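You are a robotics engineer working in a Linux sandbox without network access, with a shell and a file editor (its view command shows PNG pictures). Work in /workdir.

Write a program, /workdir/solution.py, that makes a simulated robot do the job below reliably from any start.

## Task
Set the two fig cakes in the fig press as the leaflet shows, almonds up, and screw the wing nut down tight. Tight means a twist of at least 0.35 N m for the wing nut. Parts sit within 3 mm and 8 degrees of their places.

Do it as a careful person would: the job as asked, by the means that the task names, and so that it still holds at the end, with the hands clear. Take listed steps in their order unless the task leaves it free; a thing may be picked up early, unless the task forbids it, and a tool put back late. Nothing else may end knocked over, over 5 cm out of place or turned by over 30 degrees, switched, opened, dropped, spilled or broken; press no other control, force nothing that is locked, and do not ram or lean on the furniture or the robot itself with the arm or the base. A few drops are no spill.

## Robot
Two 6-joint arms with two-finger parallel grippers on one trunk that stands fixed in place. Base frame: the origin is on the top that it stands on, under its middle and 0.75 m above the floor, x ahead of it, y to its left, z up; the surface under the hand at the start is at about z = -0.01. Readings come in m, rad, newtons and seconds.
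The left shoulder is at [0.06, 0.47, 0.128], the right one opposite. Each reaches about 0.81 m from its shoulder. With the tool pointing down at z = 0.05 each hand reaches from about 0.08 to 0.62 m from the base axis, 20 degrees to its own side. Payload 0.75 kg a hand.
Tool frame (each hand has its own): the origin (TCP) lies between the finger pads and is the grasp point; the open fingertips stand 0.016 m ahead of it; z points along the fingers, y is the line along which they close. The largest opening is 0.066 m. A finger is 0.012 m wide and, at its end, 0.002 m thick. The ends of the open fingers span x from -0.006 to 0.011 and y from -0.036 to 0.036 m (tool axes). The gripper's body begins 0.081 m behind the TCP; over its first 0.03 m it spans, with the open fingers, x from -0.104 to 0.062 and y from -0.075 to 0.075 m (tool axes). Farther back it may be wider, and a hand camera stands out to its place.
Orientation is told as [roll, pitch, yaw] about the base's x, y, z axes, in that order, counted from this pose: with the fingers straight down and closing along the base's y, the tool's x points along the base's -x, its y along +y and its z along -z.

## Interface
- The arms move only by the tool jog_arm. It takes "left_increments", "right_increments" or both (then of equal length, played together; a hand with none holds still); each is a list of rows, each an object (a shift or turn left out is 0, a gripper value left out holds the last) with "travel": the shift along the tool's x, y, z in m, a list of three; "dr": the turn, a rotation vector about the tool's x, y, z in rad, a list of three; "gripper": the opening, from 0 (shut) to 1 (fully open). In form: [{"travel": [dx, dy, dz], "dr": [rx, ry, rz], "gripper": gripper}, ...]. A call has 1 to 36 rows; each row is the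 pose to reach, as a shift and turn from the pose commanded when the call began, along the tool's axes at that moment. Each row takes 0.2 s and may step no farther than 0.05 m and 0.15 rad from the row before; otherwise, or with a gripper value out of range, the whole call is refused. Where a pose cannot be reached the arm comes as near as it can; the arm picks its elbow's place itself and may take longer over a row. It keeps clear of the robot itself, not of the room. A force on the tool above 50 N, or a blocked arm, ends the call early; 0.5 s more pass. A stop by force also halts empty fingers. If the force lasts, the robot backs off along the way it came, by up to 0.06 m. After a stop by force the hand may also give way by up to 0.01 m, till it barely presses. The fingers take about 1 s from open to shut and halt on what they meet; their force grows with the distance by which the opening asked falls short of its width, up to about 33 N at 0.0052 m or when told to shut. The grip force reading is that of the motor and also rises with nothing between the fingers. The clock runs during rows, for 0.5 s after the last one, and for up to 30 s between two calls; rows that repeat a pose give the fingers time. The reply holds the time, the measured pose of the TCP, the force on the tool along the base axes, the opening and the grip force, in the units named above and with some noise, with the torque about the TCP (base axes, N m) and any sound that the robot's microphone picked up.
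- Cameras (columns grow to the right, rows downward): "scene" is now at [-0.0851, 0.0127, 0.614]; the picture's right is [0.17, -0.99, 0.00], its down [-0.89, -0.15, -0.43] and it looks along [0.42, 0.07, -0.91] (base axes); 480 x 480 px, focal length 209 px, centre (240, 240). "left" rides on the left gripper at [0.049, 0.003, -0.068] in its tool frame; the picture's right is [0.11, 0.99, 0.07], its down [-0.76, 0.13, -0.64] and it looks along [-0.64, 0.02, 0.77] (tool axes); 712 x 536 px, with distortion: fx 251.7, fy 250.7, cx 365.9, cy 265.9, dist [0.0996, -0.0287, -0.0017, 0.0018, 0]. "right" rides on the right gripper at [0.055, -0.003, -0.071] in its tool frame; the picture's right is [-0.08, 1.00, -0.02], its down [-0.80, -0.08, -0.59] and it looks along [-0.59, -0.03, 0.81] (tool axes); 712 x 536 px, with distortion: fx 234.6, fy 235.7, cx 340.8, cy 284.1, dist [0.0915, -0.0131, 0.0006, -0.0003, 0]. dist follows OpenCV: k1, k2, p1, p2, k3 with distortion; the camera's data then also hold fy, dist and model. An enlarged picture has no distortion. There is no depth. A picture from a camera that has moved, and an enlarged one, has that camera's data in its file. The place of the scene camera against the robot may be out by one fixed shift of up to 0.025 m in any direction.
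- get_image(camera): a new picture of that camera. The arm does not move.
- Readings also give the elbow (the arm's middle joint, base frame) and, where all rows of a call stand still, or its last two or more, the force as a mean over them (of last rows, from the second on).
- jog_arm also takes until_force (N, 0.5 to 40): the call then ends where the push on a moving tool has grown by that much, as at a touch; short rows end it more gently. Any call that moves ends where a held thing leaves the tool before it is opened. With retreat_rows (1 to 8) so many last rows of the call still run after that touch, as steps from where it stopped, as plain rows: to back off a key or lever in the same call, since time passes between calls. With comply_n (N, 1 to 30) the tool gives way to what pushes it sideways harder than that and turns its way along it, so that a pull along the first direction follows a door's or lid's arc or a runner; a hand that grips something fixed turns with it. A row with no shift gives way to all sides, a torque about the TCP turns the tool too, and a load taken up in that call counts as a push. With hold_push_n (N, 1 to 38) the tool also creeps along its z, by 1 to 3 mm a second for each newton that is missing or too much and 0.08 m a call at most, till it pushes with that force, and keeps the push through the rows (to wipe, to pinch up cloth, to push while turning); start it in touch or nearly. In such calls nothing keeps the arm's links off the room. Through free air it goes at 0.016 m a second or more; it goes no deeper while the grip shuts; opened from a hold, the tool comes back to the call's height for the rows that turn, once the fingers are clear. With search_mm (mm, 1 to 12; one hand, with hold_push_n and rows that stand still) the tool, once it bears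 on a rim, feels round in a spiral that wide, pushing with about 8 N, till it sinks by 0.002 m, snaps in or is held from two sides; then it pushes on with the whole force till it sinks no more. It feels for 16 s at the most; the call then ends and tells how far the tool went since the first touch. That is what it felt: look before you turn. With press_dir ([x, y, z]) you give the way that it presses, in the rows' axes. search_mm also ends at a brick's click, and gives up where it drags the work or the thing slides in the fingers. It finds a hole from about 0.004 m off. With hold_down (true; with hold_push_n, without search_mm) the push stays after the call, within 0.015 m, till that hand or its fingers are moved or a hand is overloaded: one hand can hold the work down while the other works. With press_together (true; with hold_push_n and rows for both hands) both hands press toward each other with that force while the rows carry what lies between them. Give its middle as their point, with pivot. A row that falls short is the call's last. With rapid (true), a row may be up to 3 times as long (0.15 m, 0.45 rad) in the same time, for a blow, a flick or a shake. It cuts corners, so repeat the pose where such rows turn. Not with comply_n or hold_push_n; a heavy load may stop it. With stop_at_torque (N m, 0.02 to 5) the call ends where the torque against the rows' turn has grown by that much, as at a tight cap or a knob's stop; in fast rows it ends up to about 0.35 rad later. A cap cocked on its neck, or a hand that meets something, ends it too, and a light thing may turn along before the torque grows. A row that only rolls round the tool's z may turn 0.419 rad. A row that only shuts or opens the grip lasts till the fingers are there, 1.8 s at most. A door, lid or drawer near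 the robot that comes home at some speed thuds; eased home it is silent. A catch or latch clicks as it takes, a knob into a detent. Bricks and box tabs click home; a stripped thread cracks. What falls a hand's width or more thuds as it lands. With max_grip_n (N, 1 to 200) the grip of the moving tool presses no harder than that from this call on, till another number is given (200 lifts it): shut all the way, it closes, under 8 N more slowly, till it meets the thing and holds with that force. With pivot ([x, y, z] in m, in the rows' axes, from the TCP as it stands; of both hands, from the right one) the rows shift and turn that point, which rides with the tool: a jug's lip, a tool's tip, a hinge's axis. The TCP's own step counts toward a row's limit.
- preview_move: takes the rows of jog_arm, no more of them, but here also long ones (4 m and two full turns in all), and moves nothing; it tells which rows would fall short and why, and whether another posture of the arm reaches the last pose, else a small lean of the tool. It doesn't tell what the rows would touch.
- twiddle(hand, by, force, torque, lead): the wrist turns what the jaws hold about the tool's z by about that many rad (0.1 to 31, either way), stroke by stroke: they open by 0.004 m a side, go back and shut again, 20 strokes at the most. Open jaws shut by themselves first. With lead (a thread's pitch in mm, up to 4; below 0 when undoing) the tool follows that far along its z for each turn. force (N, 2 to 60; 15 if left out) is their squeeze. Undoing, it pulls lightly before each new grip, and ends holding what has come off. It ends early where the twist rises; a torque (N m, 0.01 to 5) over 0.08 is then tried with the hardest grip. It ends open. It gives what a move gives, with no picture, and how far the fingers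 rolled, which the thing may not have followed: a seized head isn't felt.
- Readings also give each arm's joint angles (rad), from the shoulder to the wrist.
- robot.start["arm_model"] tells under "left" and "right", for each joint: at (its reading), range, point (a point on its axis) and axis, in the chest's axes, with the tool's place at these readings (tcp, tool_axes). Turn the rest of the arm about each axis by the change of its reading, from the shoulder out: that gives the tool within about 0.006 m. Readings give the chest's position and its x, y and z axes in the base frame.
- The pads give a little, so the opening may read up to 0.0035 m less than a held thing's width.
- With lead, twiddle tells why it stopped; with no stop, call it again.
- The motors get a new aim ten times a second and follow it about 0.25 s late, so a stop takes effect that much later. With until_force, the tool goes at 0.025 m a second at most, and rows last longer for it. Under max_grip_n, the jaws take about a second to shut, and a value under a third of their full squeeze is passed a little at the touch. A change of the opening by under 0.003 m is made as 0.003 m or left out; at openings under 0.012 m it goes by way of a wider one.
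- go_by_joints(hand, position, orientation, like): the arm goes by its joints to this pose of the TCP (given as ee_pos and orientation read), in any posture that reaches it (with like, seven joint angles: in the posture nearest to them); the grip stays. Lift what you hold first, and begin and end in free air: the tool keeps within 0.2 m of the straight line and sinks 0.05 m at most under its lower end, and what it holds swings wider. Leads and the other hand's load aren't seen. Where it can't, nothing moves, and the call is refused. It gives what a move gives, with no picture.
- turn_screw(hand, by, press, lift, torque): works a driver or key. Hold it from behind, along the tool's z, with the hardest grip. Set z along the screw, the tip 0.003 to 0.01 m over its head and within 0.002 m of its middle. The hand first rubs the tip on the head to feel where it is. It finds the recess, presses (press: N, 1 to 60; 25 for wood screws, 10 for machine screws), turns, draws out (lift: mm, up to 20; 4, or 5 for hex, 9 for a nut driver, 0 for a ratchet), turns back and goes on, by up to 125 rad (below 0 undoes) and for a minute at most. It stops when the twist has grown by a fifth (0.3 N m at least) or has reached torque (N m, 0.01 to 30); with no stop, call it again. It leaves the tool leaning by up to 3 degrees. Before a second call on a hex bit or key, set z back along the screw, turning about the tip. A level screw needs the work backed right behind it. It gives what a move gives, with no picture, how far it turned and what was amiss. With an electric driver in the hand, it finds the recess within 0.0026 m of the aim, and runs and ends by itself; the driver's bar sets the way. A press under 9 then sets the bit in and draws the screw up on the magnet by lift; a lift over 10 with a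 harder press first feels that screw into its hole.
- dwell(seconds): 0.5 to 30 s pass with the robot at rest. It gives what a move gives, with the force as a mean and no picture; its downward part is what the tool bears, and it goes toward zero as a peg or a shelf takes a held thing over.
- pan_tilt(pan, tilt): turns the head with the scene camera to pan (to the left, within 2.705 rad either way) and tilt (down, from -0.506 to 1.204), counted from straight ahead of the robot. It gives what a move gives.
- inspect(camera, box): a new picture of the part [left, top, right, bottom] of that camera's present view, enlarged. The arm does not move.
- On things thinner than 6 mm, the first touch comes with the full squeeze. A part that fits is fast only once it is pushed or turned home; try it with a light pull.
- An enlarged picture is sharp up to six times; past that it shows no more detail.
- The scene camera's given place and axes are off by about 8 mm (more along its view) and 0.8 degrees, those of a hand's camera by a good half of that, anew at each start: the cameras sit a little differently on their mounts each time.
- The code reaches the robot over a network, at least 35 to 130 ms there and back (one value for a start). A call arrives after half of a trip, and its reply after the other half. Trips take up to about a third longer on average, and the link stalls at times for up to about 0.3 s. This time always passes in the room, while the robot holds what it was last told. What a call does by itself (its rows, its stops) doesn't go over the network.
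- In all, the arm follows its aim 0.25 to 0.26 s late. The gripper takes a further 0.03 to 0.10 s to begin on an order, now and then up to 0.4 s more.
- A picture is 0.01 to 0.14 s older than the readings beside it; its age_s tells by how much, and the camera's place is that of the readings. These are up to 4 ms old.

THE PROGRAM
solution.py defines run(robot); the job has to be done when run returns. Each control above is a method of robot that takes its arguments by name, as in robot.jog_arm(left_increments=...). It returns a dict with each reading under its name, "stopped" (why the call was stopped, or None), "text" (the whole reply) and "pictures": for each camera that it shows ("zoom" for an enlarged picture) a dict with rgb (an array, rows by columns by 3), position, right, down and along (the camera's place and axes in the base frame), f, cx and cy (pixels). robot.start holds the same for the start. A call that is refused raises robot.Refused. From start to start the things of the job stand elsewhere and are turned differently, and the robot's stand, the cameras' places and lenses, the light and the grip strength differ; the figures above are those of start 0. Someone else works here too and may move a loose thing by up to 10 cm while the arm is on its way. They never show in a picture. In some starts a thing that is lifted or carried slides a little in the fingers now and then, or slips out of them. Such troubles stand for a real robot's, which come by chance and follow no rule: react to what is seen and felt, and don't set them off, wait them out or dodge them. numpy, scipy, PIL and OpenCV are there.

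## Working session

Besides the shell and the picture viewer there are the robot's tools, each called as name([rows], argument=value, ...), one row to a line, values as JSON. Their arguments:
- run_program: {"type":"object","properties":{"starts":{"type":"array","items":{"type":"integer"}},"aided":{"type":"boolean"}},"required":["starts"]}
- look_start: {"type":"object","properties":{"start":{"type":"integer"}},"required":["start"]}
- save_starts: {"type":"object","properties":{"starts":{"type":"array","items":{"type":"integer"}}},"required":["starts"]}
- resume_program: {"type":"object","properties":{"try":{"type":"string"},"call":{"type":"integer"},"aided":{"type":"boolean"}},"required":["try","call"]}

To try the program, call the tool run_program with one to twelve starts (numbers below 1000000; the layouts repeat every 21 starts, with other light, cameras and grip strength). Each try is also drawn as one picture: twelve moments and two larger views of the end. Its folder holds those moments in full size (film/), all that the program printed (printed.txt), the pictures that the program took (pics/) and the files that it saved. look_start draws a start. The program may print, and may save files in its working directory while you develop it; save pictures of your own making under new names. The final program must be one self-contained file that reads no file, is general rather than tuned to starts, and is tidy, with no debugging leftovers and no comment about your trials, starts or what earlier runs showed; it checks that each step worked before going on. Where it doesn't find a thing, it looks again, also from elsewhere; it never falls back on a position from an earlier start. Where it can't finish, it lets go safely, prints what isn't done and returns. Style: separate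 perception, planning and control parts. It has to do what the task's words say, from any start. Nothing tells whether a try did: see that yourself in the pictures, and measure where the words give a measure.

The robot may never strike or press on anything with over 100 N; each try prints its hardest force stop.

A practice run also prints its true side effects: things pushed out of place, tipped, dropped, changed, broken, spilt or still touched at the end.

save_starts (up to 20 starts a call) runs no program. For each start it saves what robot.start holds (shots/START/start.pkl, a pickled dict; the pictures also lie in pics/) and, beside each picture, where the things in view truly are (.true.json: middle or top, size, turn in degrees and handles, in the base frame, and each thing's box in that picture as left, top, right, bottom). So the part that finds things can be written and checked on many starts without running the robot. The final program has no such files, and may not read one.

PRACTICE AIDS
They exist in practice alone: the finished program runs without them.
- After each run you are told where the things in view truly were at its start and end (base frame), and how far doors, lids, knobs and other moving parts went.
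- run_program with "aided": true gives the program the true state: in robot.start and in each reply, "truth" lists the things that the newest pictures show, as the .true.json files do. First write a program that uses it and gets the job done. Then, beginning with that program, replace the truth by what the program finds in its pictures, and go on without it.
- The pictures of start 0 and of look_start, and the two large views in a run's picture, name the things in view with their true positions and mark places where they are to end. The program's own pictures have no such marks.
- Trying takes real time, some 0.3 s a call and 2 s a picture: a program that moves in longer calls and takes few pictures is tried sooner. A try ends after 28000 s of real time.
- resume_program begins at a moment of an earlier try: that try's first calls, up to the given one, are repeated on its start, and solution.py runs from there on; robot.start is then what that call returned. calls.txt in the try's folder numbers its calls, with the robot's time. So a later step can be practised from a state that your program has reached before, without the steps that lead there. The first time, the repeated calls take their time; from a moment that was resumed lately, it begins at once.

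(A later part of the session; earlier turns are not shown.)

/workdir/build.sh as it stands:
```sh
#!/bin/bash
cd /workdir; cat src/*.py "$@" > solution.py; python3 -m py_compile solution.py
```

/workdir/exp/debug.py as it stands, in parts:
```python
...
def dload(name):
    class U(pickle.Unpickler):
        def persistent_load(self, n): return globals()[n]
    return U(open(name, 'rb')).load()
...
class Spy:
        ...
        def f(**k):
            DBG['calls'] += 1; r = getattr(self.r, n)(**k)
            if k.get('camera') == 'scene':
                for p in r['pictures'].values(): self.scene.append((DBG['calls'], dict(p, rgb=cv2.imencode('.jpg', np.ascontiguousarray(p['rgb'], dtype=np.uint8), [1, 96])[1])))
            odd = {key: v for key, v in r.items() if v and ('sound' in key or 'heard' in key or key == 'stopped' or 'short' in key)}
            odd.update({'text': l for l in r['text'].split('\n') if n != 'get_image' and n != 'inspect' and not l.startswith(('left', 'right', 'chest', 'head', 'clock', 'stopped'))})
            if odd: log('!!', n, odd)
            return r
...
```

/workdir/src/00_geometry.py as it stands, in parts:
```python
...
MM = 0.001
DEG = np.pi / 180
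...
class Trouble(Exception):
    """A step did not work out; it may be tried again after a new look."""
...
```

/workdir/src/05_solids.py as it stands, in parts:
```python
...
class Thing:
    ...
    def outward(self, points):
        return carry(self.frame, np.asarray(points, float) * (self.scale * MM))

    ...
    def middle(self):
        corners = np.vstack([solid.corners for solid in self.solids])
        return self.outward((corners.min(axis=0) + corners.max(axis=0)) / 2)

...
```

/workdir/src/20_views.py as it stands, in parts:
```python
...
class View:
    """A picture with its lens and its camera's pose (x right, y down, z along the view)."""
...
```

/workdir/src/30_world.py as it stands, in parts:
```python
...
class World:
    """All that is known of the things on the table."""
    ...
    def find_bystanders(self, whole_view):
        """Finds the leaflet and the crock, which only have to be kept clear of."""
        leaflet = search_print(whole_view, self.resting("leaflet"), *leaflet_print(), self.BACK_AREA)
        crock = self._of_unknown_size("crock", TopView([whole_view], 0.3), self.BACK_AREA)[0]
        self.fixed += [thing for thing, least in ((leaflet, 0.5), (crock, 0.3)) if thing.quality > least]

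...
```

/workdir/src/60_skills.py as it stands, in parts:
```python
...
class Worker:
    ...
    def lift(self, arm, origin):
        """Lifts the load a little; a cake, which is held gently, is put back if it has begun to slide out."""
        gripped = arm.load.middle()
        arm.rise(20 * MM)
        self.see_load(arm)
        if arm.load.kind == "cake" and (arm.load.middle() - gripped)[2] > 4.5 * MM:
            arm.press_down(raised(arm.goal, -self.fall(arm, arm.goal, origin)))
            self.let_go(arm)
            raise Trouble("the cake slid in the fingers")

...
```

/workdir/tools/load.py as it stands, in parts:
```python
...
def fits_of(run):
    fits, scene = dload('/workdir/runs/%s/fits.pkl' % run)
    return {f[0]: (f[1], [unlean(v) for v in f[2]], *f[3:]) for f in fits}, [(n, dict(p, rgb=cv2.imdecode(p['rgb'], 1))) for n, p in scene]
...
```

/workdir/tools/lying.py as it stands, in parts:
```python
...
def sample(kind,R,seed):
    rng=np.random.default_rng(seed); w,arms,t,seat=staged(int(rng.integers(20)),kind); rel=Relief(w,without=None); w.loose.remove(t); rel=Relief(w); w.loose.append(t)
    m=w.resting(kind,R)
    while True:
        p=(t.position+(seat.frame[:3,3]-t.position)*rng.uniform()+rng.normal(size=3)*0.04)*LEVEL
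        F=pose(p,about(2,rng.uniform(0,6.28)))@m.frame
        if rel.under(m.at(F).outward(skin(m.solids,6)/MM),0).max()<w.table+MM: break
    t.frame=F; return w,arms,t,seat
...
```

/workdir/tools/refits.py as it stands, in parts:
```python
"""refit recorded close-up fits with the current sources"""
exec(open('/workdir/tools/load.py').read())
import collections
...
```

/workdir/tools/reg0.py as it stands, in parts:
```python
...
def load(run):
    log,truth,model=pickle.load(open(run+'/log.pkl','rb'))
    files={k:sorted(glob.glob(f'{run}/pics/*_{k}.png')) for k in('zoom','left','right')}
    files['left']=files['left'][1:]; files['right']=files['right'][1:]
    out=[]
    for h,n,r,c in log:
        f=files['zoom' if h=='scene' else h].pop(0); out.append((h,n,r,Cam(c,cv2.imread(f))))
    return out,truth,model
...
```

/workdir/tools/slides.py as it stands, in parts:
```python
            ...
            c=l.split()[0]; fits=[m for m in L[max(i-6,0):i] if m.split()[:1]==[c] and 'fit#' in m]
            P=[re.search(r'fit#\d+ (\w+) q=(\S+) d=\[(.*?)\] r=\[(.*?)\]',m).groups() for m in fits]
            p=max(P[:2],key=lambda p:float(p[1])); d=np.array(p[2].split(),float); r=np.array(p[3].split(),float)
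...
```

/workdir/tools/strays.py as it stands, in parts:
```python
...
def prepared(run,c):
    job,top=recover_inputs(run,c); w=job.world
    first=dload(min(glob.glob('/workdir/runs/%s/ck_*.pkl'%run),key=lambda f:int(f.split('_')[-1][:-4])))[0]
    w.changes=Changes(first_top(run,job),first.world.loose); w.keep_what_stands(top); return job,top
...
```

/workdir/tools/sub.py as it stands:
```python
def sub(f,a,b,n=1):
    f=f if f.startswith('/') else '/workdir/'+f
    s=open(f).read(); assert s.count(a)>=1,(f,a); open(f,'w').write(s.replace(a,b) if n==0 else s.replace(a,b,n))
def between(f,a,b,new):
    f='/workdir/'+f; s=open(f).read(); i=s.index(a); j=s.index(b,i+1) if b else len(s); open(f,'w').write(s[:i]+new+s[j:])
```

View /workdir/runs/033_start107/film.png

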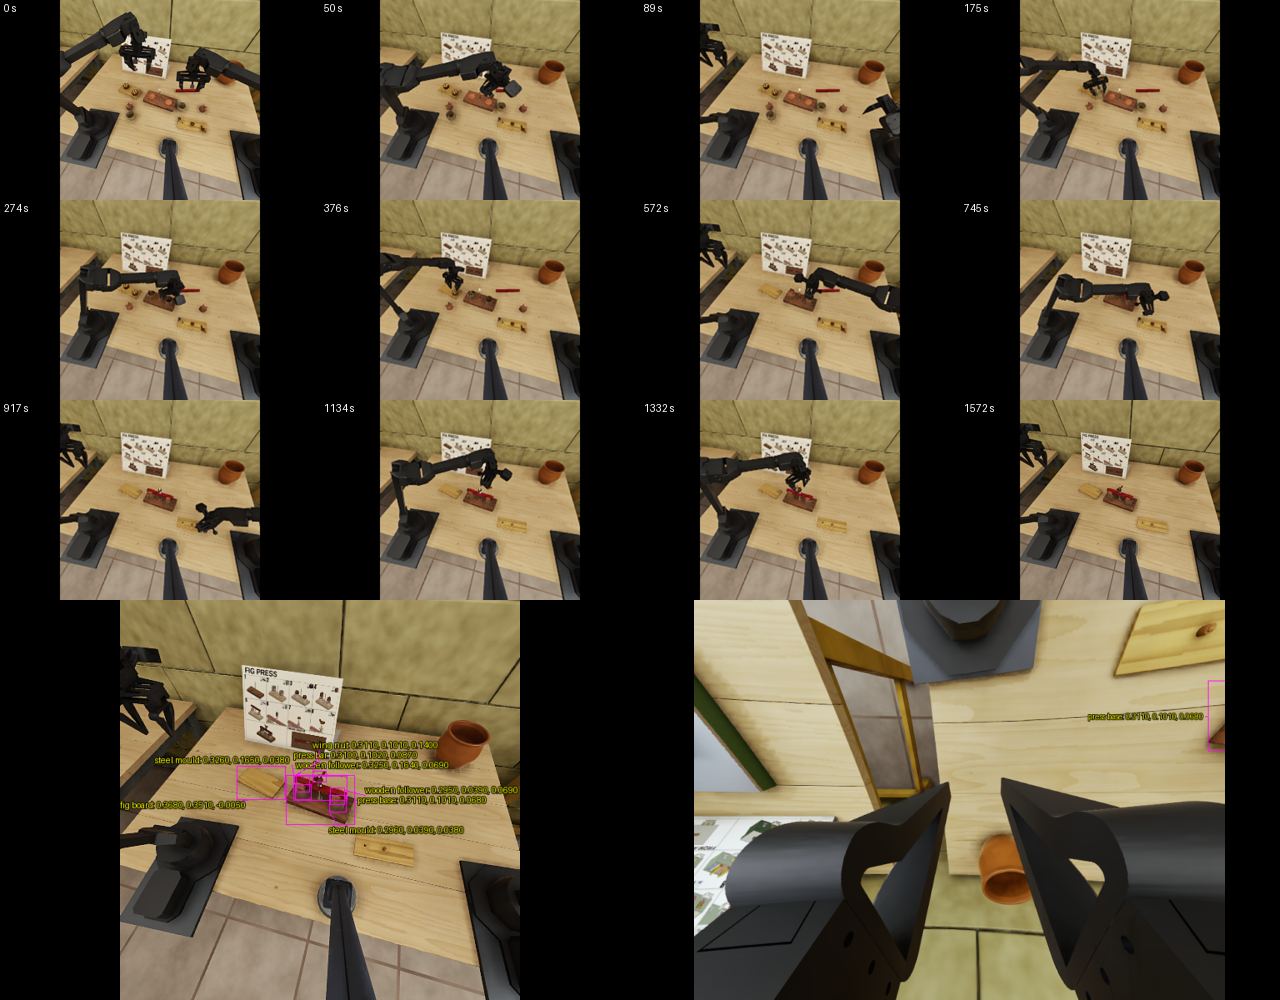

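```bash
cd /workdir && export OMP_NUM_THREADS=1 && cat > /tmp/l.py <<'E'
exec(open('/workdir/tools/load.py').read())
ims=[]
for d in sorted(glob.glob('/workdir/runs/03[123]_*')):
    run=d.split('/')[-1]
    try: job=dload(min(glob.glob(d+'/ck_*.pkl'),key=lambda f:int(f.split('_')[-1][:-4])))[0]
    except Exception: continue
    lf=[t for t in job.world.fixed if t.kind=='leaflet']
    scene=fits_of(run)[1]; k=next((i for i in range(1,len(scene)) if scene[i][0]>scene[i-1][0]+1),len(scene))
    V=[View(p,job.cameras.calibration.scene_camera) for _,p in scene[:k]]
    w=World(job.world.table); w.find_bystanders(V[0]); lf=[t for t in w.fixed if t.kind=='leaflet'][0]
    up,x=np.mgrid[270:90:-1,-210:210]; P=lf.outward(np.stack([x,up*np.sin(28*DEG),up*np.cos(28*DEG)],-1).reshape(-1,3)).reshape(*x.shape,3)
    im=np.zeros(x.shape+(3,),np.uint8)
    for v in V: c,s=v.sample(P); im[s]=c[s]
    im=im[...,::-1].copy(); cv2.putText(im,run[9:],(380,172),0,0.5,(0,0,255),1); ims.append(im)
ims=ims[-24:]
cv2.imwrite('/tmp/l.png',np.vstack([np.hstack(ims[i:i+4]) for i in range(0,24,4)]))
E
python3 /tmp/l.py
```

```text
(no output)
```

View /tmp/l.png

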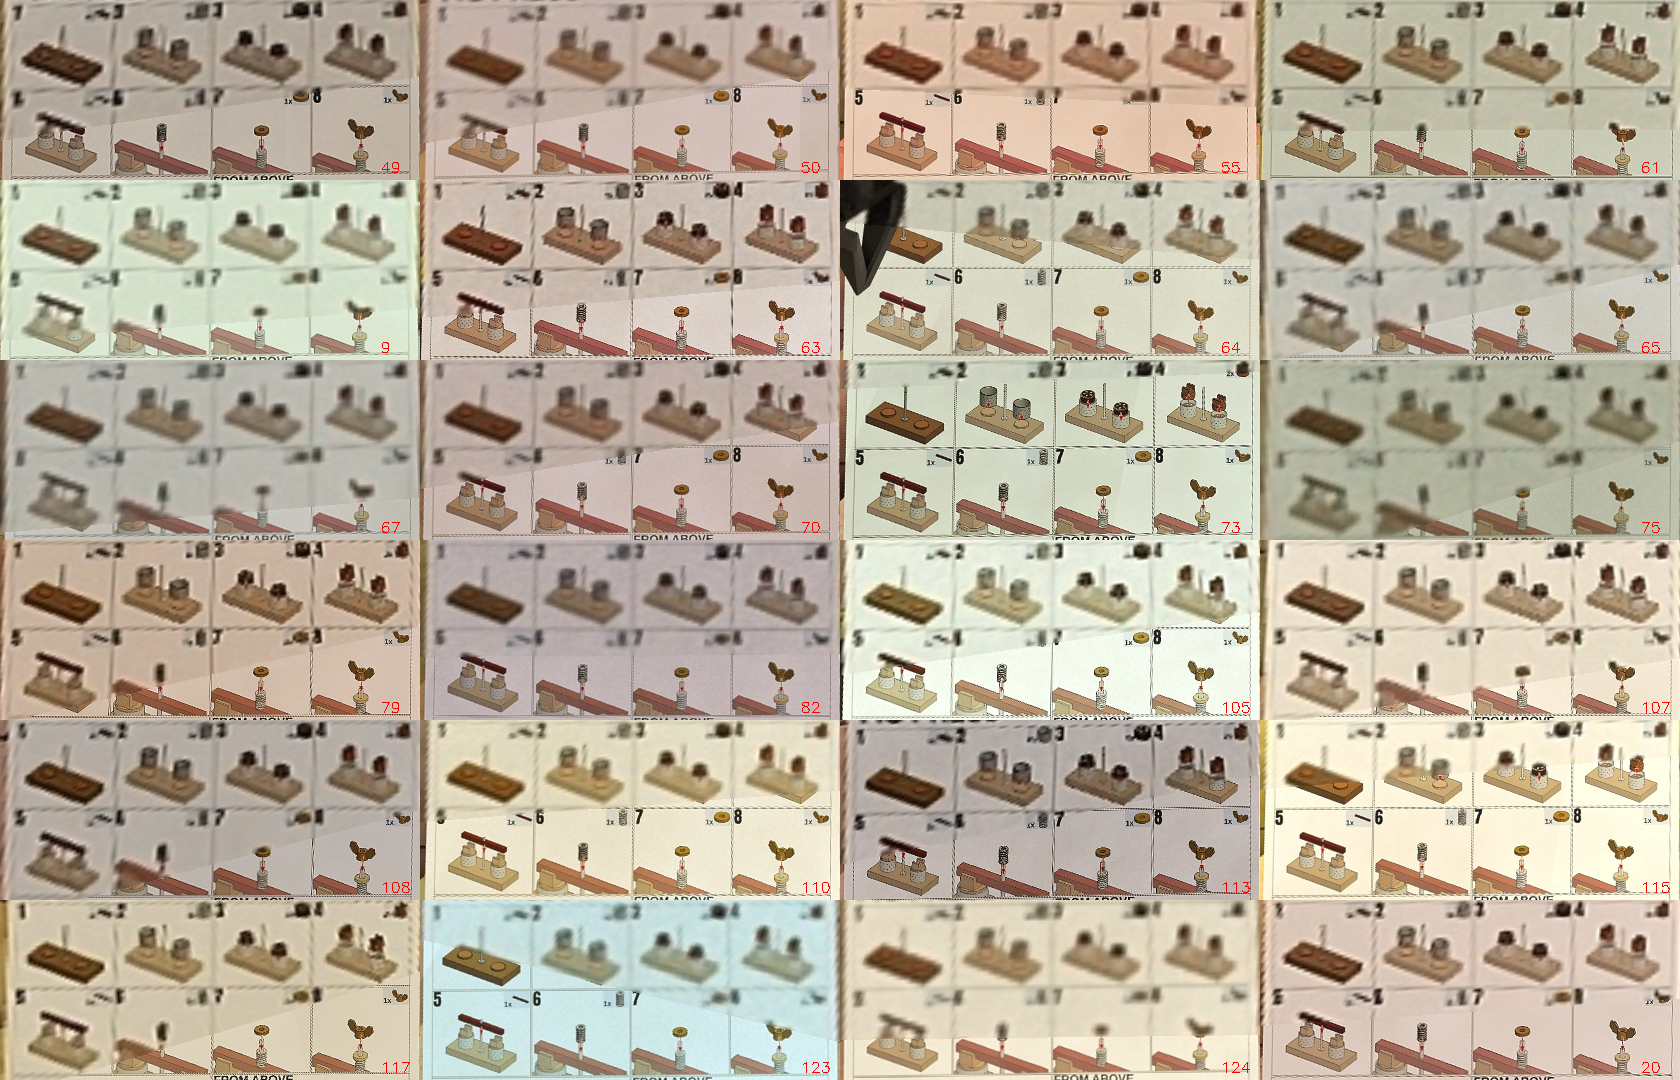

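```bash
cd /workdir && awk '$1>=905 && $1<=1075' runs/033_start107/out.txt | grep -v "approach\|rise\|press_down" | cut -c1-150 | head -40; echo; awk '$1>=105 && $1<=126' runs/033_start113/out.txt | cut -c1-200; echo; awk '$1>=355 && $1<=382' runs/033_start117/out.txt | cut -c1-250; for d in runs/033_*; do echo $d $(grep -B3 "tighten ->" $d/out.txt | grep -o "Tz [0-9.]*\|tighten -> .*\|press_yaw -> .*" | tr '\n' ' '); done
```

```text
 908   grip -> w=17.1 f=22.1
 914    fit#121 nut q=0.67 d=[ 0.8  0.2 -0.2] r=[-0.2  0.9 -0.7]
 914    fit#122 nut q=0.67 d=[ 0.8  0.1 -0.3] r=[-0.2  1.  -0.7]
 914   see_load -> [(array([1. , 0.2, 6.4]), array([ -0.5,  -0.2, -57.3]), 'w', 17.1)]
 915    !! jog_arm {'stopped': 'stopped in row 6 (left hand): the held thing left the tool; the commanded pose is now the measured one'}
 915    TROUBLE the nut slipped out of the left hand 
 915   recover 
 942  recover -> scale 0.926 table -9.5 nut [158  29   3] t99 q0.55, base [310 100  67] t0 q0.61
 942  fill ======== nut 0  t=1290 cpu=148
 942    TROUBLE there is no way to move the nut 
 949   fit#123 nut q=0.41 d=[ 2.1 -0.4 -5.4] r=[-0.  -0.   0.7]
 949   fit#124 nut q=0.51 d=[ 2.  -0.4 -5. ] r=[3.4 4.6 1.4]
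 949   fit#125 nut q=0.50 d=[-0.  0.  0.] r=[-0.1  0.   0. ]
 949   next_move -> left cost 22.6 lean 65 w 50.0 to [168.   36.   -6.3]
 952   fit#126 nut q=0.52 d=[0.6 0.3 0. ] r=[0. 0. 0.]
 952   fit#127 nut q=0.52 d=[0.6 0.3 0. ] r=[0. 0. 0.]
 964   grip -> w=48.6 f=22.8
 970    fit#128 nut q=0.61 d=[ 0.4  0.  -0.1] r=[ 0.1  0.4 -0.4]
 970    fit#129 nut q=0.62 d=[ 0.4  0.1 -0.1] r=[ 0.1  0.4 -0.4]
 970   see_load -> [(array([ 1.1,  0.1, 14. ]), array([ 51.6,  -0.4, -25. ]), 'w', 48.599999999999994)]
 974    fit#130 nut q=0.64 d=[0.1 0.1 0.3] r=[-0.1  1.9 -0.5]
 974    fit#131 nut q=0.64 d=[0.1 0.1 0.3] r=[-0.2  2.  -0.6]
 974   see_load -> [(array([ 1.2,  0.2, 14.3]), array([ 50.7,  -0.9, -26.7]), 'w', 48.599999999999994)]
 990   next_move -> left cost 1.0 lean 0 w 18.5 to [310.2 100.1 134.6]
 997   fit#132 nut q=0.61 d=[ 2.3 -0.4  0.5] r=[0.  0.  2.1]
 997   next_move -> left cost 1.0 lean 0 w 18.5 to [310.2 100.1 134.6]
1000   fit#133 nut q=0.56 d=[0.3 0.1 0. ] r=[0. 0. 0.]
1000   fit#134 nut q=0.56 d=[0.3 0.1 0. ] r=[0. 0. 0.]
1013   grip -> w=17.1 f=22.5
1019    fit#135 nut q=0.72 d=[ 0.3 -0.   0.1] r=[-0.4  1.4 -1.2]
1019    fit#136 nut q=0.71 d=[0.4 0.  0.1] r=[-0.1  1.4 -1.1]
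1019   see_load -> [(array([0.8, 0. , 5.9]), array([ -1.6,  -0.4, -57.3]), 'w', 17.1)]
1025    fit#137 stud q=0.68 d=[-0.4 -0.2  2.3] r=[0. 0. 0.]
1025   aim_at_seat -> [309.8  99.9 136.9]
1028    fit#138 nut q=0.63 d=[ 0.6 -0.2  1.3] r=[0.4 1.9 0.8]
1028    fit#139 nut q=0.67 d=[-0.2  0.1  2.5] r=[0.5 0.5 0. ]
1028    fit#140 nut q=0.67 d=[ 0. -0. -0.] r=[0.  0.2 0. ]
1028   see_load -> [(array([0.7, 0.1, 8.3]), array([ -2.2,   0.1, -57.3]), 'w', 16.400000000000002)]
1056   fit#141 nut q=0.59 d=[-0.3 -0.1 -0.6] r=[ 0.2  0.3 -0.8]
1056   fit#142 nut q=0.60 d=[-0.3 -0.  -0.6] r=[ 0.8 -0.1 -0.8]

 110   approach ->  | 330:1.8/-0.8/4 330:1.2/-0.5/5 330:1.2/1.7/5 330:1.3/1.1/4 72:0.9/1.2/3 65:2.0/2.2/4 61:0.5/-0.0/4 57:0.2/0.6/5 53:0.8/-0.3/4 49:0.5/0.1/5 45:0.3/-0.3/5 41:0.2/0.5/5 37:0.4/-0.5/5
 111   grip -> w=54.9 f=22.6
 115   rise ->  | 38:1.2/-2.0/-6 42:0.8/-1.7/-8 48:0.7/-0.5/-6 55:0.5/-1.2/-8 F=[ 0.1 -0.1 -7.8]
 117    fit#4 mould q=0.19 d=[ 0.2 -0.1  0.3] r=[ 0.3 -0.   0.1]
 117    fit#5 mould q=0.66 d=[-3.1 -0.2 18.1] r=[0.5 0.1 0.2]
 117    fit#6 mould q=0.66 d=[-0. -0.  0.] r=[ 0. -0.  0.]
 117   see_load -> [(array([-2.4, -0.3, 37.3]), array([ 10.2,   0.7, -56.4]), 'w', 55.0)]
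 121    !! jog_arm {'stopped': 'stopped in row 6 (left hand): the held thing left the tool; the commanded pose is now the measured one'}
 121    TROUBLE the mould slipped out of the left hand 
 121   recover 
 123    !! jog_arm {'stopped': 'stopped in row 1 (left hand): the held thing left the tool; the commanded pose is now the measured one'}
 124    TROUBLE the left arm was stopped: stopped in row 1 (left hand): the held thing left the tool; the commanded pose is now the measured one 
 124   recover 

 356   fit#39 cake q=0.61 d=[0.1 0.1 2.1] r=[-1.4 -0.1  0.6]
 356   fit#40 cake q=0.61 d=[ 0. -0. -0.] r=[-0.  -0.  -0.5]
 356   holds cake True [0.1 0.1 2.1] tilt 1.3 spin -59.6
 356  fill ======== follower 70  t=617 cpu=63
 356   next_move -> right cost 2.4 lean 0 w 41.2 to [120.   48.   -6.8]
 365   fit#41 follower q=0.48 d=[-0.7 -0.5 -0.1] r=[0.  0.  0.1]
 365   fit#42 follower q=0.51 d=[-0.8 -0.2 -0.2] r=[0.8 0.2 0.2]
 365   next_move -> right cost 2.4 lean 0 w 41.2 to [120.   48.   -6.8]
 368   fit#43 follower q=0.48 d=[0.1 0.2 0. ] r=[0. 0. 0.]
 368   fit#44 follower q=0.48 d=[0.1 0.2 0. ] r=[0. 0. 0.]
 379   approach ->  | 75:0.5/-0.2/2 67:1.2/1.7/4 63:0.5/-0.2/3 60:0.6/0.2/4 56:0.4/-1.0/4 52:0.4/0.8/3 48:0.8/0.5/4 44:0.7/0.6/4 43:0.5/0.2/3 39:0.6/-0.4/4 F=[0.9 0.  4.2]
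 380   grip -> w=0.0 f=5.8
 381   TROUBLE the fingers did not close on the follower 
 381   recover 
runs/033_start105 Tz 1.00 Tz 0.94 Tz 1.05 tighten -> True
runs/033_start107 Tz 0.95 Tz 0.89 Tz 0.96 tighten -> True
runs/033_start108 press_yaw -> -0.5 Tz 0.90 Tz 0.99 tighten -> True
runs/033_start110 Tz 0.88 Tz 0.94 Tz 1.00 tighten -> True
runs/033_start113 press_yaw -> -1.4 Tz 0.38 Tz 0.38 tighten -> False Tz 0.65 Tz 0.86 Tz 0.97 tighten -> True
runs/033_start115 Tz 0.94 Tz 0.92 Tz 0.99 tighten -> True
runs/033_start117 Tz 0.70 Tz 0.86 Tz 0.97 tighten -> True
runs/033_start123 Tz 0.93 Tz 0.94 Tz 0.97 tighten -> True
runs/033_start124 Tz 0.76 Tz 0.86 Tz 0.97 tighten -> True
runs/033_start20 Tz 0.99 Tz 0.89 Tz 1.06 tighten -> True
```

```bash
cd /workdir && python3 - <<'E'
import re,glob
# slides seen in the first look after a grip
for f in sorted(glob.glob('runs/03[0-3]*/out.txt')+glob.glob('runs/02[6-9]*/out.txt')):
    L=open(f).read()
    for m in re.finditer(r'grip -> .*\n.*rise -> .*\n((?:.*fit#.*\n)+).*see_load',L):
        F=re.findall(r'fit#\d+ (\w+) q=(\S+) d=\[(.*?)\] r=\[(.*?)\]',m[1]); b=max(F[:2],key=lambda x:float(x[1])); d=[float(x) for x in b[2].split()]
        if abs(d[2])>4.5: print(f[5:17],b)
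exec(open('tools/sub.py').read())
sub('src/60_skills.py','''        """Lifts the load a little; a cake, which is held gently, is put back if it has begun to slide out."""
        gripped = arm.load.middle()
''','''        """Lifts the load a little, and puts it back if it has begun to slide out; a cake is held only gently."""
        kind, gripped = arm.load.kind, arm.load.middle()
''')
sub('src/60_skills.py','''        if arm.load.kind == "cake" and (arm.load.middle() - gripped)[2] > 4.5 * MM:''','''        if (arm.load.middle() - gripped)[2] > (4.5 if kind == "cake" else 10) * MM:''')
sub('src/60_skills.py','''Trouble("the cake slid in the fingers")''','''Trouble(f"the {kind} slid in the fingers")''')
E
./build.sh exp/debug.py exp/drop.py
```

```text
030_start16/ ('cake', '0.64', ' 1.  -0.2  6.6', ' 0.3 -0.3 -4.2')
031_start34/ ('follower', '0.76', '-2.3 -0.1  5. ', ' 0.4  0.3 -0.5')
032_start73/ ('bar', '0.89', ' 3.7 -0.2 12.6', '-0.4 -0.1 -0.3')
033_start107 ('cake', '0.63', '-0.7  0.   6.9', ' 0.2  1.  -0.1')
033_start113 ('mould', '0.66', '-3.1 -0.2 18.1', '0.5 0.1 0.2')
```

run_program(starts=[64,67,70,79,82,85,90,98], aided=true)

```text
start 64: the program ran to its end; ended at 1499 s after 1257 calls; force stops 0; side effects: none; picture: runs/034_start64/film.png
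truly, at the start (base frame, m): press base middle [0.202, 0.14, 0.075], turned -78.0 degrees; steel mould middle [0.314, -0.142, 0.015], turned -54.0 degrees; fig cake middle [0.196, -0.159, 0.015], turned 131.0 degrees; wooden follower middle [0.121, 0.34, 0.014], turned -106.0 degrees; steel mould middle [0.316, -0.063, 0.015], turned -68.0 degrees; fig cake middle [0.195, -0.246, 0.015], turned 70.0 degrees; wooden follower middle [0.03, 0.318, 0.014], turned 10.0 degrees; press bar middle [0.409, -0.091, 0.0], turned -93.0 degrees; press spring middle [0.303, 0.465, 0.014], turned 153.0 degrees; brass washer middle [0.291, 0.41, 0.014], turned -77.0 degrees; wing nut middle [0.319, 0.33, 0.012], turned 109.0 degrees; leaflet middle [0.484, 0.513, 0.121], turned -73.0 degrees; peg board middle [0.291, 0.41, 0.003], turned -75.0 degrees; stoneware crock middle [0.539, -0.238, 0.067], turned -89.0 degrees; fig board middle [0.195, -0.203, -0.004], turned -72.0 degrees
truly, at the end (base frame, m): press base middle [0.203, 0.14, 0.075], turned -78.0 degrees; steel mould middle [0.218, 0.072, 0.043], turned 138.0 degrees; wooden follower middle [0.219, 0.071, 0.076], turned 102.0 degrees; steel mould middle [0.189, 0.208, 0.043], turned -116.0 degrees; wooden follower middle [0.19, 0.207, 0.076], turned 102.0 degrees; press bar middle [0.204, 0.141, 0.096], turned -78.0 degrees; press spring middle [0.204, 0.141, 0.12], turned 81.0 degrees; brass washer middle [0.204, 0.141, 0.137], turned -144.0 degrees; wing nut middle [0.203, 0.14, 0.153], turned 37.0 degrees; peg board middle [0.29, 0.41, 0.003], turned -75.0 degrees; leaflet middle [0.484, 0.513, 0.121], turned -73.0 degrees; fig board middle [0.195, -0.203, -0.004], turned -72.0 degrees
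1254  finish -> nut at [ -0.1  -0.4 146.2]
Done: the press is assembled and its nut is tight.
1257  end t=2112 cpu=216

start 67: the program ran to its end; ended at 1517 s after 1206 calls; force stops 0; side effects: fig spring was dropped, not set down; picture: runs/034_start67/film.png
truly, at the start (base frame, m): press base middle [0.21, 0.048, 0.077], turned -106.0 degrees; steel mould middle [0.204, 0.374, 0.019], turned -50.0 degrees; fig cake middle [0.111, -0.198, 0.019], turned -155.0 degrees; wooden follower middle [0.31, -0.087, 0.018], turned -101.0 degrees; steel mould middle [0.212, -0.231, 0.019], turned -123.0 degrees; fig cake middle [0.075, -0.288, 0.019], turned 14.0 degrees; wooden follower middle [0.128, 0.267, 0.018], turned 10.0 degrees; press bar middle [0.444, -0.126, 0.004], turned -78.0 degrees; press spring middle [0.385, 0.364, 0.018], turned -121.0 degrees; brass washer middle [0.356, 0.315, 0.017], turned 91.0 degrees; wing nut middle [0.346, 0.263, 0.016], turned 50.0 degrees; peg board middle [0.356, 0.315, 0.007], turned -100.0 degrees; leaflet middle [0.608, 0.321, 0.133], turned -91.0 degrees; fig board middle [0.1, -0.228, 0.0], turned -97.0 degrees; stoneware crock middle [0.428, -0.37, 0.066], turned -83.0 degrees
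truly, at the end (base frame, m): press base middle [0.209, 0.048, 0.077], turned -106.0 degrees; steel mould middle [0.228, 0.114, 0.046], turned -171.0 degrees; wooden follower middle [0.19, -0.017, 0.079], turned -106.0 degrees; steel mould middle [0.19, -0.017, 0.046], turned 27.0 degrees; wooden follower middle [0.229, 0.114, 0.079], turned 74.0 degrees; press bar middle [0.209, 0.047, 0.098], turned -106.0 degrees; press spring middle [0.266, 0.185, 0.004], turned 161.0 degrees; wing nut middle [0.346, 0.263, 0.016], turned 50.0 degrees; stoneware crock middle [0.428, -0.37, 0.066], turned -83.0 degrees; peg board middle [0.356, 0.315, 0.007], turned -100.0 degrees; fig board middle [0.1, -0.228, 0.0], turned -97.0 degrees
Not done: a nut is not in the press.
Not done: the nut is not tight.
1206  end t=1995 cpu=418

start 70: the program ran to its end; ended at 2792 s after 2627 calls; force stops 0; side effects: none; picture: runs/034_start70/film.png
truly, at the start (base frame, m): press base middle [0.18, 0.083, 0.084], turned -98.0 degrees; steel mould middle [0.039, 0.314, 0.021], turned -62.0 degrees; fig cake middle [0.214, -0.206, 0.02], turned 111.0 degrees; wooden follower middle [0.31, -0.083, 0.02], turned -85.0 degrees; steel mould middle [0.252, 0.319, 0.021], turned -66.0 degrees; fig cake middle [0.198, -0.13, 0.02], turned 126.0 degrees; wooden follower middle [0.394, -0.215, 0.02], turned -6.0 degrees; press bar middle [0.387, -0.045, 0.006], turned -104.0 degrees; press spring middle [0.356, 0.216, 0.02], turned 104.0 degrees; brass washer middle [0.354, 0.255, 0.02], turned 104.0 degrees; wing nut middle [0.345, 0.33, 0.018], turned -53.0 degrees; fig board middle [0.199, -0.173, 0.001], turned 91.0 degrees; peg board middle [0.354, 0.255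, 0.009], turned 92.0 degrees; stoneware crock middle [0.585, -0.284, 0.068], turned -77.0 degrees; leaflet middle [0.584, 0.355, 0.12], turned -92.0 degrees
truly, at the end (base frame, m): press base middle [0.177, 0.099, 0.084], turned -93.0 degrees; steel mould middle [0.173, 0.027, 0.051], turned -106.0 degrees; wooden follower middle [0.181, 0.172, 0.085], turned -93.0 degrees; steel mould middle [0.182, 0.172, 0.051], turned 6.0 degrees; wooden follower middle [0.173, 0.027, 0.084], turned 87.0 degrees; press bar middle [0.176, 0.099, 0.105], turned -93.0 degrees; press spring middle [0.178, 0.099, 0.13], turned 70.0 degrees; brass washer middle [0.177, 0.099, 0.148], turned 75.0 degrees; wing nut middle [0.177, 0.099, 0.165], turned -114.0 degrees; peg board middle [0.354, 0.255, 0.009], turned 92.0 degrees; leaflet middle [0.584, 0.355, 0.12], turned -92.0 degrees; fig board middle [0.199, -0.173, 0.001], turned 91.0 degrees
solution.py:223: RuntimeWarning: divide by zero encountered in scalar divide
  ratio = (r0 + (r1 - r0) * (eye[2] - z0) / (z1 - z0)) / np.hypot(eye[0] - self.x, eye[1])
solution.py:702: RuntimeWarning: divide by zero encountered in divide
  pixel = 1 / np.linalg.norm(push, axis=1)
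solution.py:706: RuntimeWarning: invalid value encountered in multiply
  return moves, places * pixel[:, None], strengths, pixel
solution.py:727: RuntimeWarning: invalid value encountered in cast
  slots = np.clip((steps @ moves.T + span) * (80 / span) + 0.5, 0, 160).astype(int)
Setback: index -9223372036854775808 is out of bounds for axis 1 with size 161.
Not done: the nut is not tight.
2627  end t=4057 cpu=259

start 79: the program ran to its end; ended at 2039 s after 1661 calls; force stops 0; side effects: none; picture: runs/034_start79/film.png
truly, at the start (base frame, m): press base middle [0.212, 0.089, 0.082], turned -100.0 degrees; steel mould middle [0.16, 0.352, 0.017], turned -85.0 degrees; fig cake middle [0.15, -0.141, 0.016], turned -152.0 degrees; wooden follower middle [0.246, 0.311, 0.016], turned -92.0 degrees; steel mould middle [0.283, -0.088, 0.017], turned -85.0 degrees; fig cake middle [0.124, -0.245, 0.016], turned 54.0 degrees; wooden follower middle [0.278, -0.206, 0.016], turned -34.0 degrees; press bar middle [0.431, -0.099, 0.001], turned -152.0 degrees; press spring middle [0.422, 0.419, 0.016], turned -45.0 degrees; brass washer middle [0.382, 0.386, 0.016], turned 47.0 degrees; wing nut middle [0.349, 0.306, 0.014], turned -110.0 degrees; leaflet middle [0.562, 0.307, 0.132], turned -105.0 degrees; peg board middle [0.382, 0.386, 0.004], turned -120.0 degrees; fig board middle [0.142, -0.202, -0.004], turned -95.0 degrees
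truly, at the end (base frame, m): press base middle [0.212, 0.09, 0.082], turned -100.0 degrees; steel mould middle [0.225, 0.163, 0.047], turned -5.0 degrees; wooden follower middle [0.225, 0.163, 0.083], turned -100.0 degrees; steel mould middle [0.199, 0.015, 0.047], turned 145.0 degrees; wooden follower middle [0.199, 0.015, 0.083], turned 81.0 degrees; press bar middle [0.212, 0.089, 0.104], turned -100.0 degrees; press spring middle [0.213, 0.09, 0.13], turned -142.0 degrees; brass washer middle [0.212, 0.09, 0.149], turned 4.0 degrees; wing nut middle [0.211, 0.09, 0.166], turned -35.0 degrees; stoneware crock middle [0.468, -0.445, 0.068], turned -120.0 degrees; peg board middle [0.38, 0.386, 0.004], turned -120.0 degrees; leaflet middle [0.562, 0.307, 0.132], turned -105.0 degrees; fig board middle [0.141, -0.203, -0.004], turned -95.0 degrees
1658  finish -> nut at [  1.1   0.1 147.3]
Done: the press is assembled and its nut is tight.
1661  end t=2729 cpu=431

start 82: the program ran to its end; ended at 1413 s after 1231 calls; force stops 0; side effects: none; picture: runs/034_start82/film.png
truly, at the start (base frame, m): press base middle [0.26, 0.058, 0.074], turned -66.0 degrees; steel mould middle [0.425, -0.262, 0.014], turned -68.0 degrees; fig cake middle [0.371, 0.358, 0.015], turned -44.0 degrees; wooden follower middle [0.273, 0.315, 0.013], turned -65.0 degrees; steel mould middle [0.321, -0.103, 0.014], turned -114.0 degrees; fig cake middle [0.417, 0.272, 0.015], turned 133.0 degrees; wooden follower middle [0.095, 0.301, 0.013], turned -49.0 degrees; press bar middle [0.449, -0.061, -0.001], turned -120.0 degrees; press spring middle [0.235, -0.118, 0.013], turned -35.0 degrees; brass washer middle [0.222, -0.203, 0.013], turned -82.0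 degrees; wing nut middle [0.209, -0.272, 0.011], turned -132.0 degrees; peg board middle [0.222, -0.203, 0.002], turned -88.0 degrees; fig board middle [0.391, 0.307, -0.005], turned -71.0 degrees; stoneware crock middle [0.627, -0.278, 0.061], turned -81.0 degrees; leaflet middle [0.595, 0.411, 0.116], turned -84.0 degrees
truly, at the end (base frame, m): press base middle [0.26, 0.058, 0.074], turned -66.0 degrees; steel mould middle [0.289, -0.006, 0.042], turned 165.0 degrees; wooden follower middle [0.233, 0.12, 0.075], turned -66.0 degrees; steel mould middle [0.233, 0.121, 0.042], turned 164.0 degrees; wooden follower middle [0.289, -0.006, 0.075], turned -67.0 degrees; press bar middle [0.261, 0.057, 0.095], turned -67.0 degrees; press spring middle [0.291, 0.006, 0.119], turned -34.0 degrees; brass washer middle [0.222, -0.203, 0.013], turned -82.0 degrees; wing nut middle [0.209, -0.272, 0.011], turned -132.0 degrees; fig board middle [0.391, 0.307, -0.005], turned -71.0 degrees; peg board middle [0.222, -0.203, 0.002], turned -88.0 degrees; leaflet middle [0.595, 0.411, 0.116], turned -84.0 degrees
Not done: a nut is not in the press.
Not done: the nut is not tight.
1231  end t=1943 cpu=381

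start 85: the program ran to its end; ended at 1499 s after 1165 calls; force stops 0; side effects: none; picture: runs/034_start85/film.png
truly, at the start (base frame, m): press base middle [0.202, 0.14, 0.075], turned -78.0 degrees; steel mould middle [0.314, -0.143, 0.015], turned -54.0 degrees; fig cake middle [0.196, -0.159, 0.015], turned 131.0 degrees; wooden follower middle [0.121, 0.34, 0.014], turned -106.0 degrees; steel mould middle [0.316, -0.063, 0.015], turned -68.0 degrees; fig cake middle [0.195, -0.246, 0.015], turned 70.0 degrees; wooden follower middle [0.03, 0.318, 0.014], turned 10.0 degrees; press bar middle [0.409, -0.091, 0.0], turned -93.0 degrees; press spring middle [0.303, 0.465, 0.014], turned 153.0 degrees; brass washer middle [0.291, 0.409, 0.014], turned -77.0 degrees; wing nut middle [0.319, 0.33, 0.012], turned 109.0 degrees; leaflet middle [0.484, 0.513, 0.121], turned -73.0 degrees; peg board middle [0.291, 0.409, 0.003], turned -75.0 degrees; fig board middle [0.195, -0.203, -0.004], turned -72.0 degrees; stoneware crock middle [0.539, -0.238, 0.067], turned -89.0 degrees
truly, at the end (base frame, m): press base middle [0.204, 0.14, 0.075], turned -78.0 degrees; steel mould middle [0.218, 0.072, 0.043], turned 138.0 degrees; wooden follower middle [0.189, 0.208, 0.076], turned -78.0 degrees; steel mould middle [0.189, 0.209, 0.043], turned -117.0 degrees; wooden follower middle [0.218, 0.073, 0.076], turned 102.0 degrees; press bar middle [0.204, 0.139, 0.096], turned -78.0 degrees; press spring middle [0.204, 0.14, 0.12], turned 45.0 degrees; brass washer middle [0.204, 0.139, 0.137], turned -129.0 degrees; wing nut middle [0.204, 0.14, 0.153], turned -147.0 degrees; peg board middle [0.29, 0.41, 0.003], turned -75.0 degrees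; leaflet middle [0.484, 0.513, 0.121], turned -73.0 degrees; fig board middle [0.195, -0.203, -0.004], turned -72.0 degrees
1162  finish -> nut at [ -0.4   1.  149.7]
Done: the press is assembled and its nut is tight.
1165  end t=2046 cpu=193

start 90: the program ran to its end; ended at 1687 s after 1258 calls; force stops 0; side effects: none; picture: runs/034_start90/film.png
truly, at the start (base frame, m): press base middle [0.262, 0.089, 0.077], turned -89.0 degrees; steel mould middle [0.081, 0.314, 0.017], turned -93.0 degrees; fig cake middle [0.29, 0.467, 0.018], turned 3.0 degrees; wooden follower middle [0.234, -0.147, 0.016], turned -134.0 degrees; steel mould middle [0.172, 0.328, 0.017], turned -115.0 degrees; fig cake middle [0.271, 0.381, 0.018], turned -73.0 degrees; wooden follower middle [0.359, -0.105, 0.016], turned 18.0 degrees; press bar middle [0.486, -0.032, 0.002], turned -98.0 degrees; press spring middle [0.101, -0.101, 0.016], turned -35.0 degrees; brass washer middle [0.093, -0.159, 0.015], turned -76.0 degrees; wing nut middle [0.073, -0.236, 0.014], turned -117.0 degrees; leaflet middle [0.536, 0.462, 0.13], turned -95.0 degrees; fig board middle [0.277, 0.418, -0.002], turned -86.0 degrees; peg board middle [0.093, -0.159, 0.005], turned -85.0 degrees; stoneware crock middle [0.581, -0.303, 0.069], turned -82.0 degrees
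truly, at the end (base frame, m): press base middle [0.262, 0.089, 0.077], turned -89.0 degrees; steel mould middle [0.263, 0.018, 0.045], turned -137.0 degrees; wooden follower middle [0.264, 0.018, 0.078], turned -89.0 degrees; steel mould middle [0.26, 0.159, 0.045], turned -24.0 degrees; wooden follower middle [0.261, 0.159, 0.078], turned 91.0 degrees; press bar middle [0.263, 0.089, 0.098], turned -88.0 degrees; press spring middle [0.262, 0.089, 0.122], turned 93.0 degrees; brass washer middle [0.262, 0.09, 0.14], turned -46.0 degrees; wing nut middle [0.262, 0.089, 0.155], turned -126.0 degrees; fig board middle [0.277, 0.418, -0.002], turned -86.0 degrees; leaflet middle [0.536, 0.462, 0.13], turned -95.0 degrees
1255  finish -> nut at [  0.2  -0.2 146.4]
Done: the press is assembled and its nut is tight.
1258  end t=2345 cpu=254

start 98: the program ran to its end; ended at 1346 s after 1152 calls; force stops 0; side effects: none; picture: runs/034_start98/film.png
truly, at the start (base frame, m): press base middle [0.214, 0.113, 0.074], turned -93.0 degrees; steel mould middle [0.312, -0.096, 0.015], turned -125.0 degrees; fig cake middle [0.362, 0.4, 0.015], turned -19.0 degrees; wooden follower middle [0.217, 0.353, 0.014], turned -147.0 degrees; steel mould middle [0.112, 0.3, 0.015], turned -86.0 degrees; fig cake middle [0.353, 0.33, 0.015], turned 107.0 degrees; wooden follower middle [0.308, -0.181, 0.014], turned 9.0 degrees; press bar middle [0.417, -0.09, 0.001], turned -88.0 degrees; press spring middle [0.183, -0.06, 0.014], turned -171.0 degrees; brass washer middle [0.18, -0.137, 0.014], turned -107.0 degrees; wing nut middle [0.177, -0.22, 0.012], turned -45.0 degrees; peg board middle [0.18, -0.137, 0.004], turned -89.0 degrees; fig board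 middle [0.35, 0.364, -0.003], turned -94.0 degrees; leaflet middle [0.574, 0.372, 0.12], turned -97.0 degrees; stoneware crock middle [0.544, -0.406, 0.065], turned -115.0 degrees
truly, at the end (base frame, m): press base middle [0.214, 0.113, 0.074], turned -93.0 degrees; steel mould middle [0.21, 0.045, 0.043], turned 36.0 degrees; wooden follower middle [0.218, 0.18, 0.075], turned 87.0 degrees; steel mould middle [0.219, 0.18, 0.043], turned 70.0 degrees; wooden follower middle [0.211, 0.045, 0.075], turned 87.0 degrees; press bar middle [0.215, 0.113, 0.094], turned -93.0 degrees; press spring middle [0.173, -0.047, 0.008], turned -132.0 degrees; brass washer middle [0.18, -0.137, 0.014], turned -107.0 degrees; wing nut middle [0.177, -0.22, 0.012], turned -45.0 degrees; fig board middle [0.35, 0.364, -0.003], turned -93.0 degrees; stoneware crock middle [0.544, -0.406, 0.065], turned -115.0 degrees; leaflet middle [0.574, 0.372, 0.12], turned -97.0 degrees
Not done: a nut is not in the press.
Not done: the nut is not tight.
1152  end t=1822 cpu=413
```

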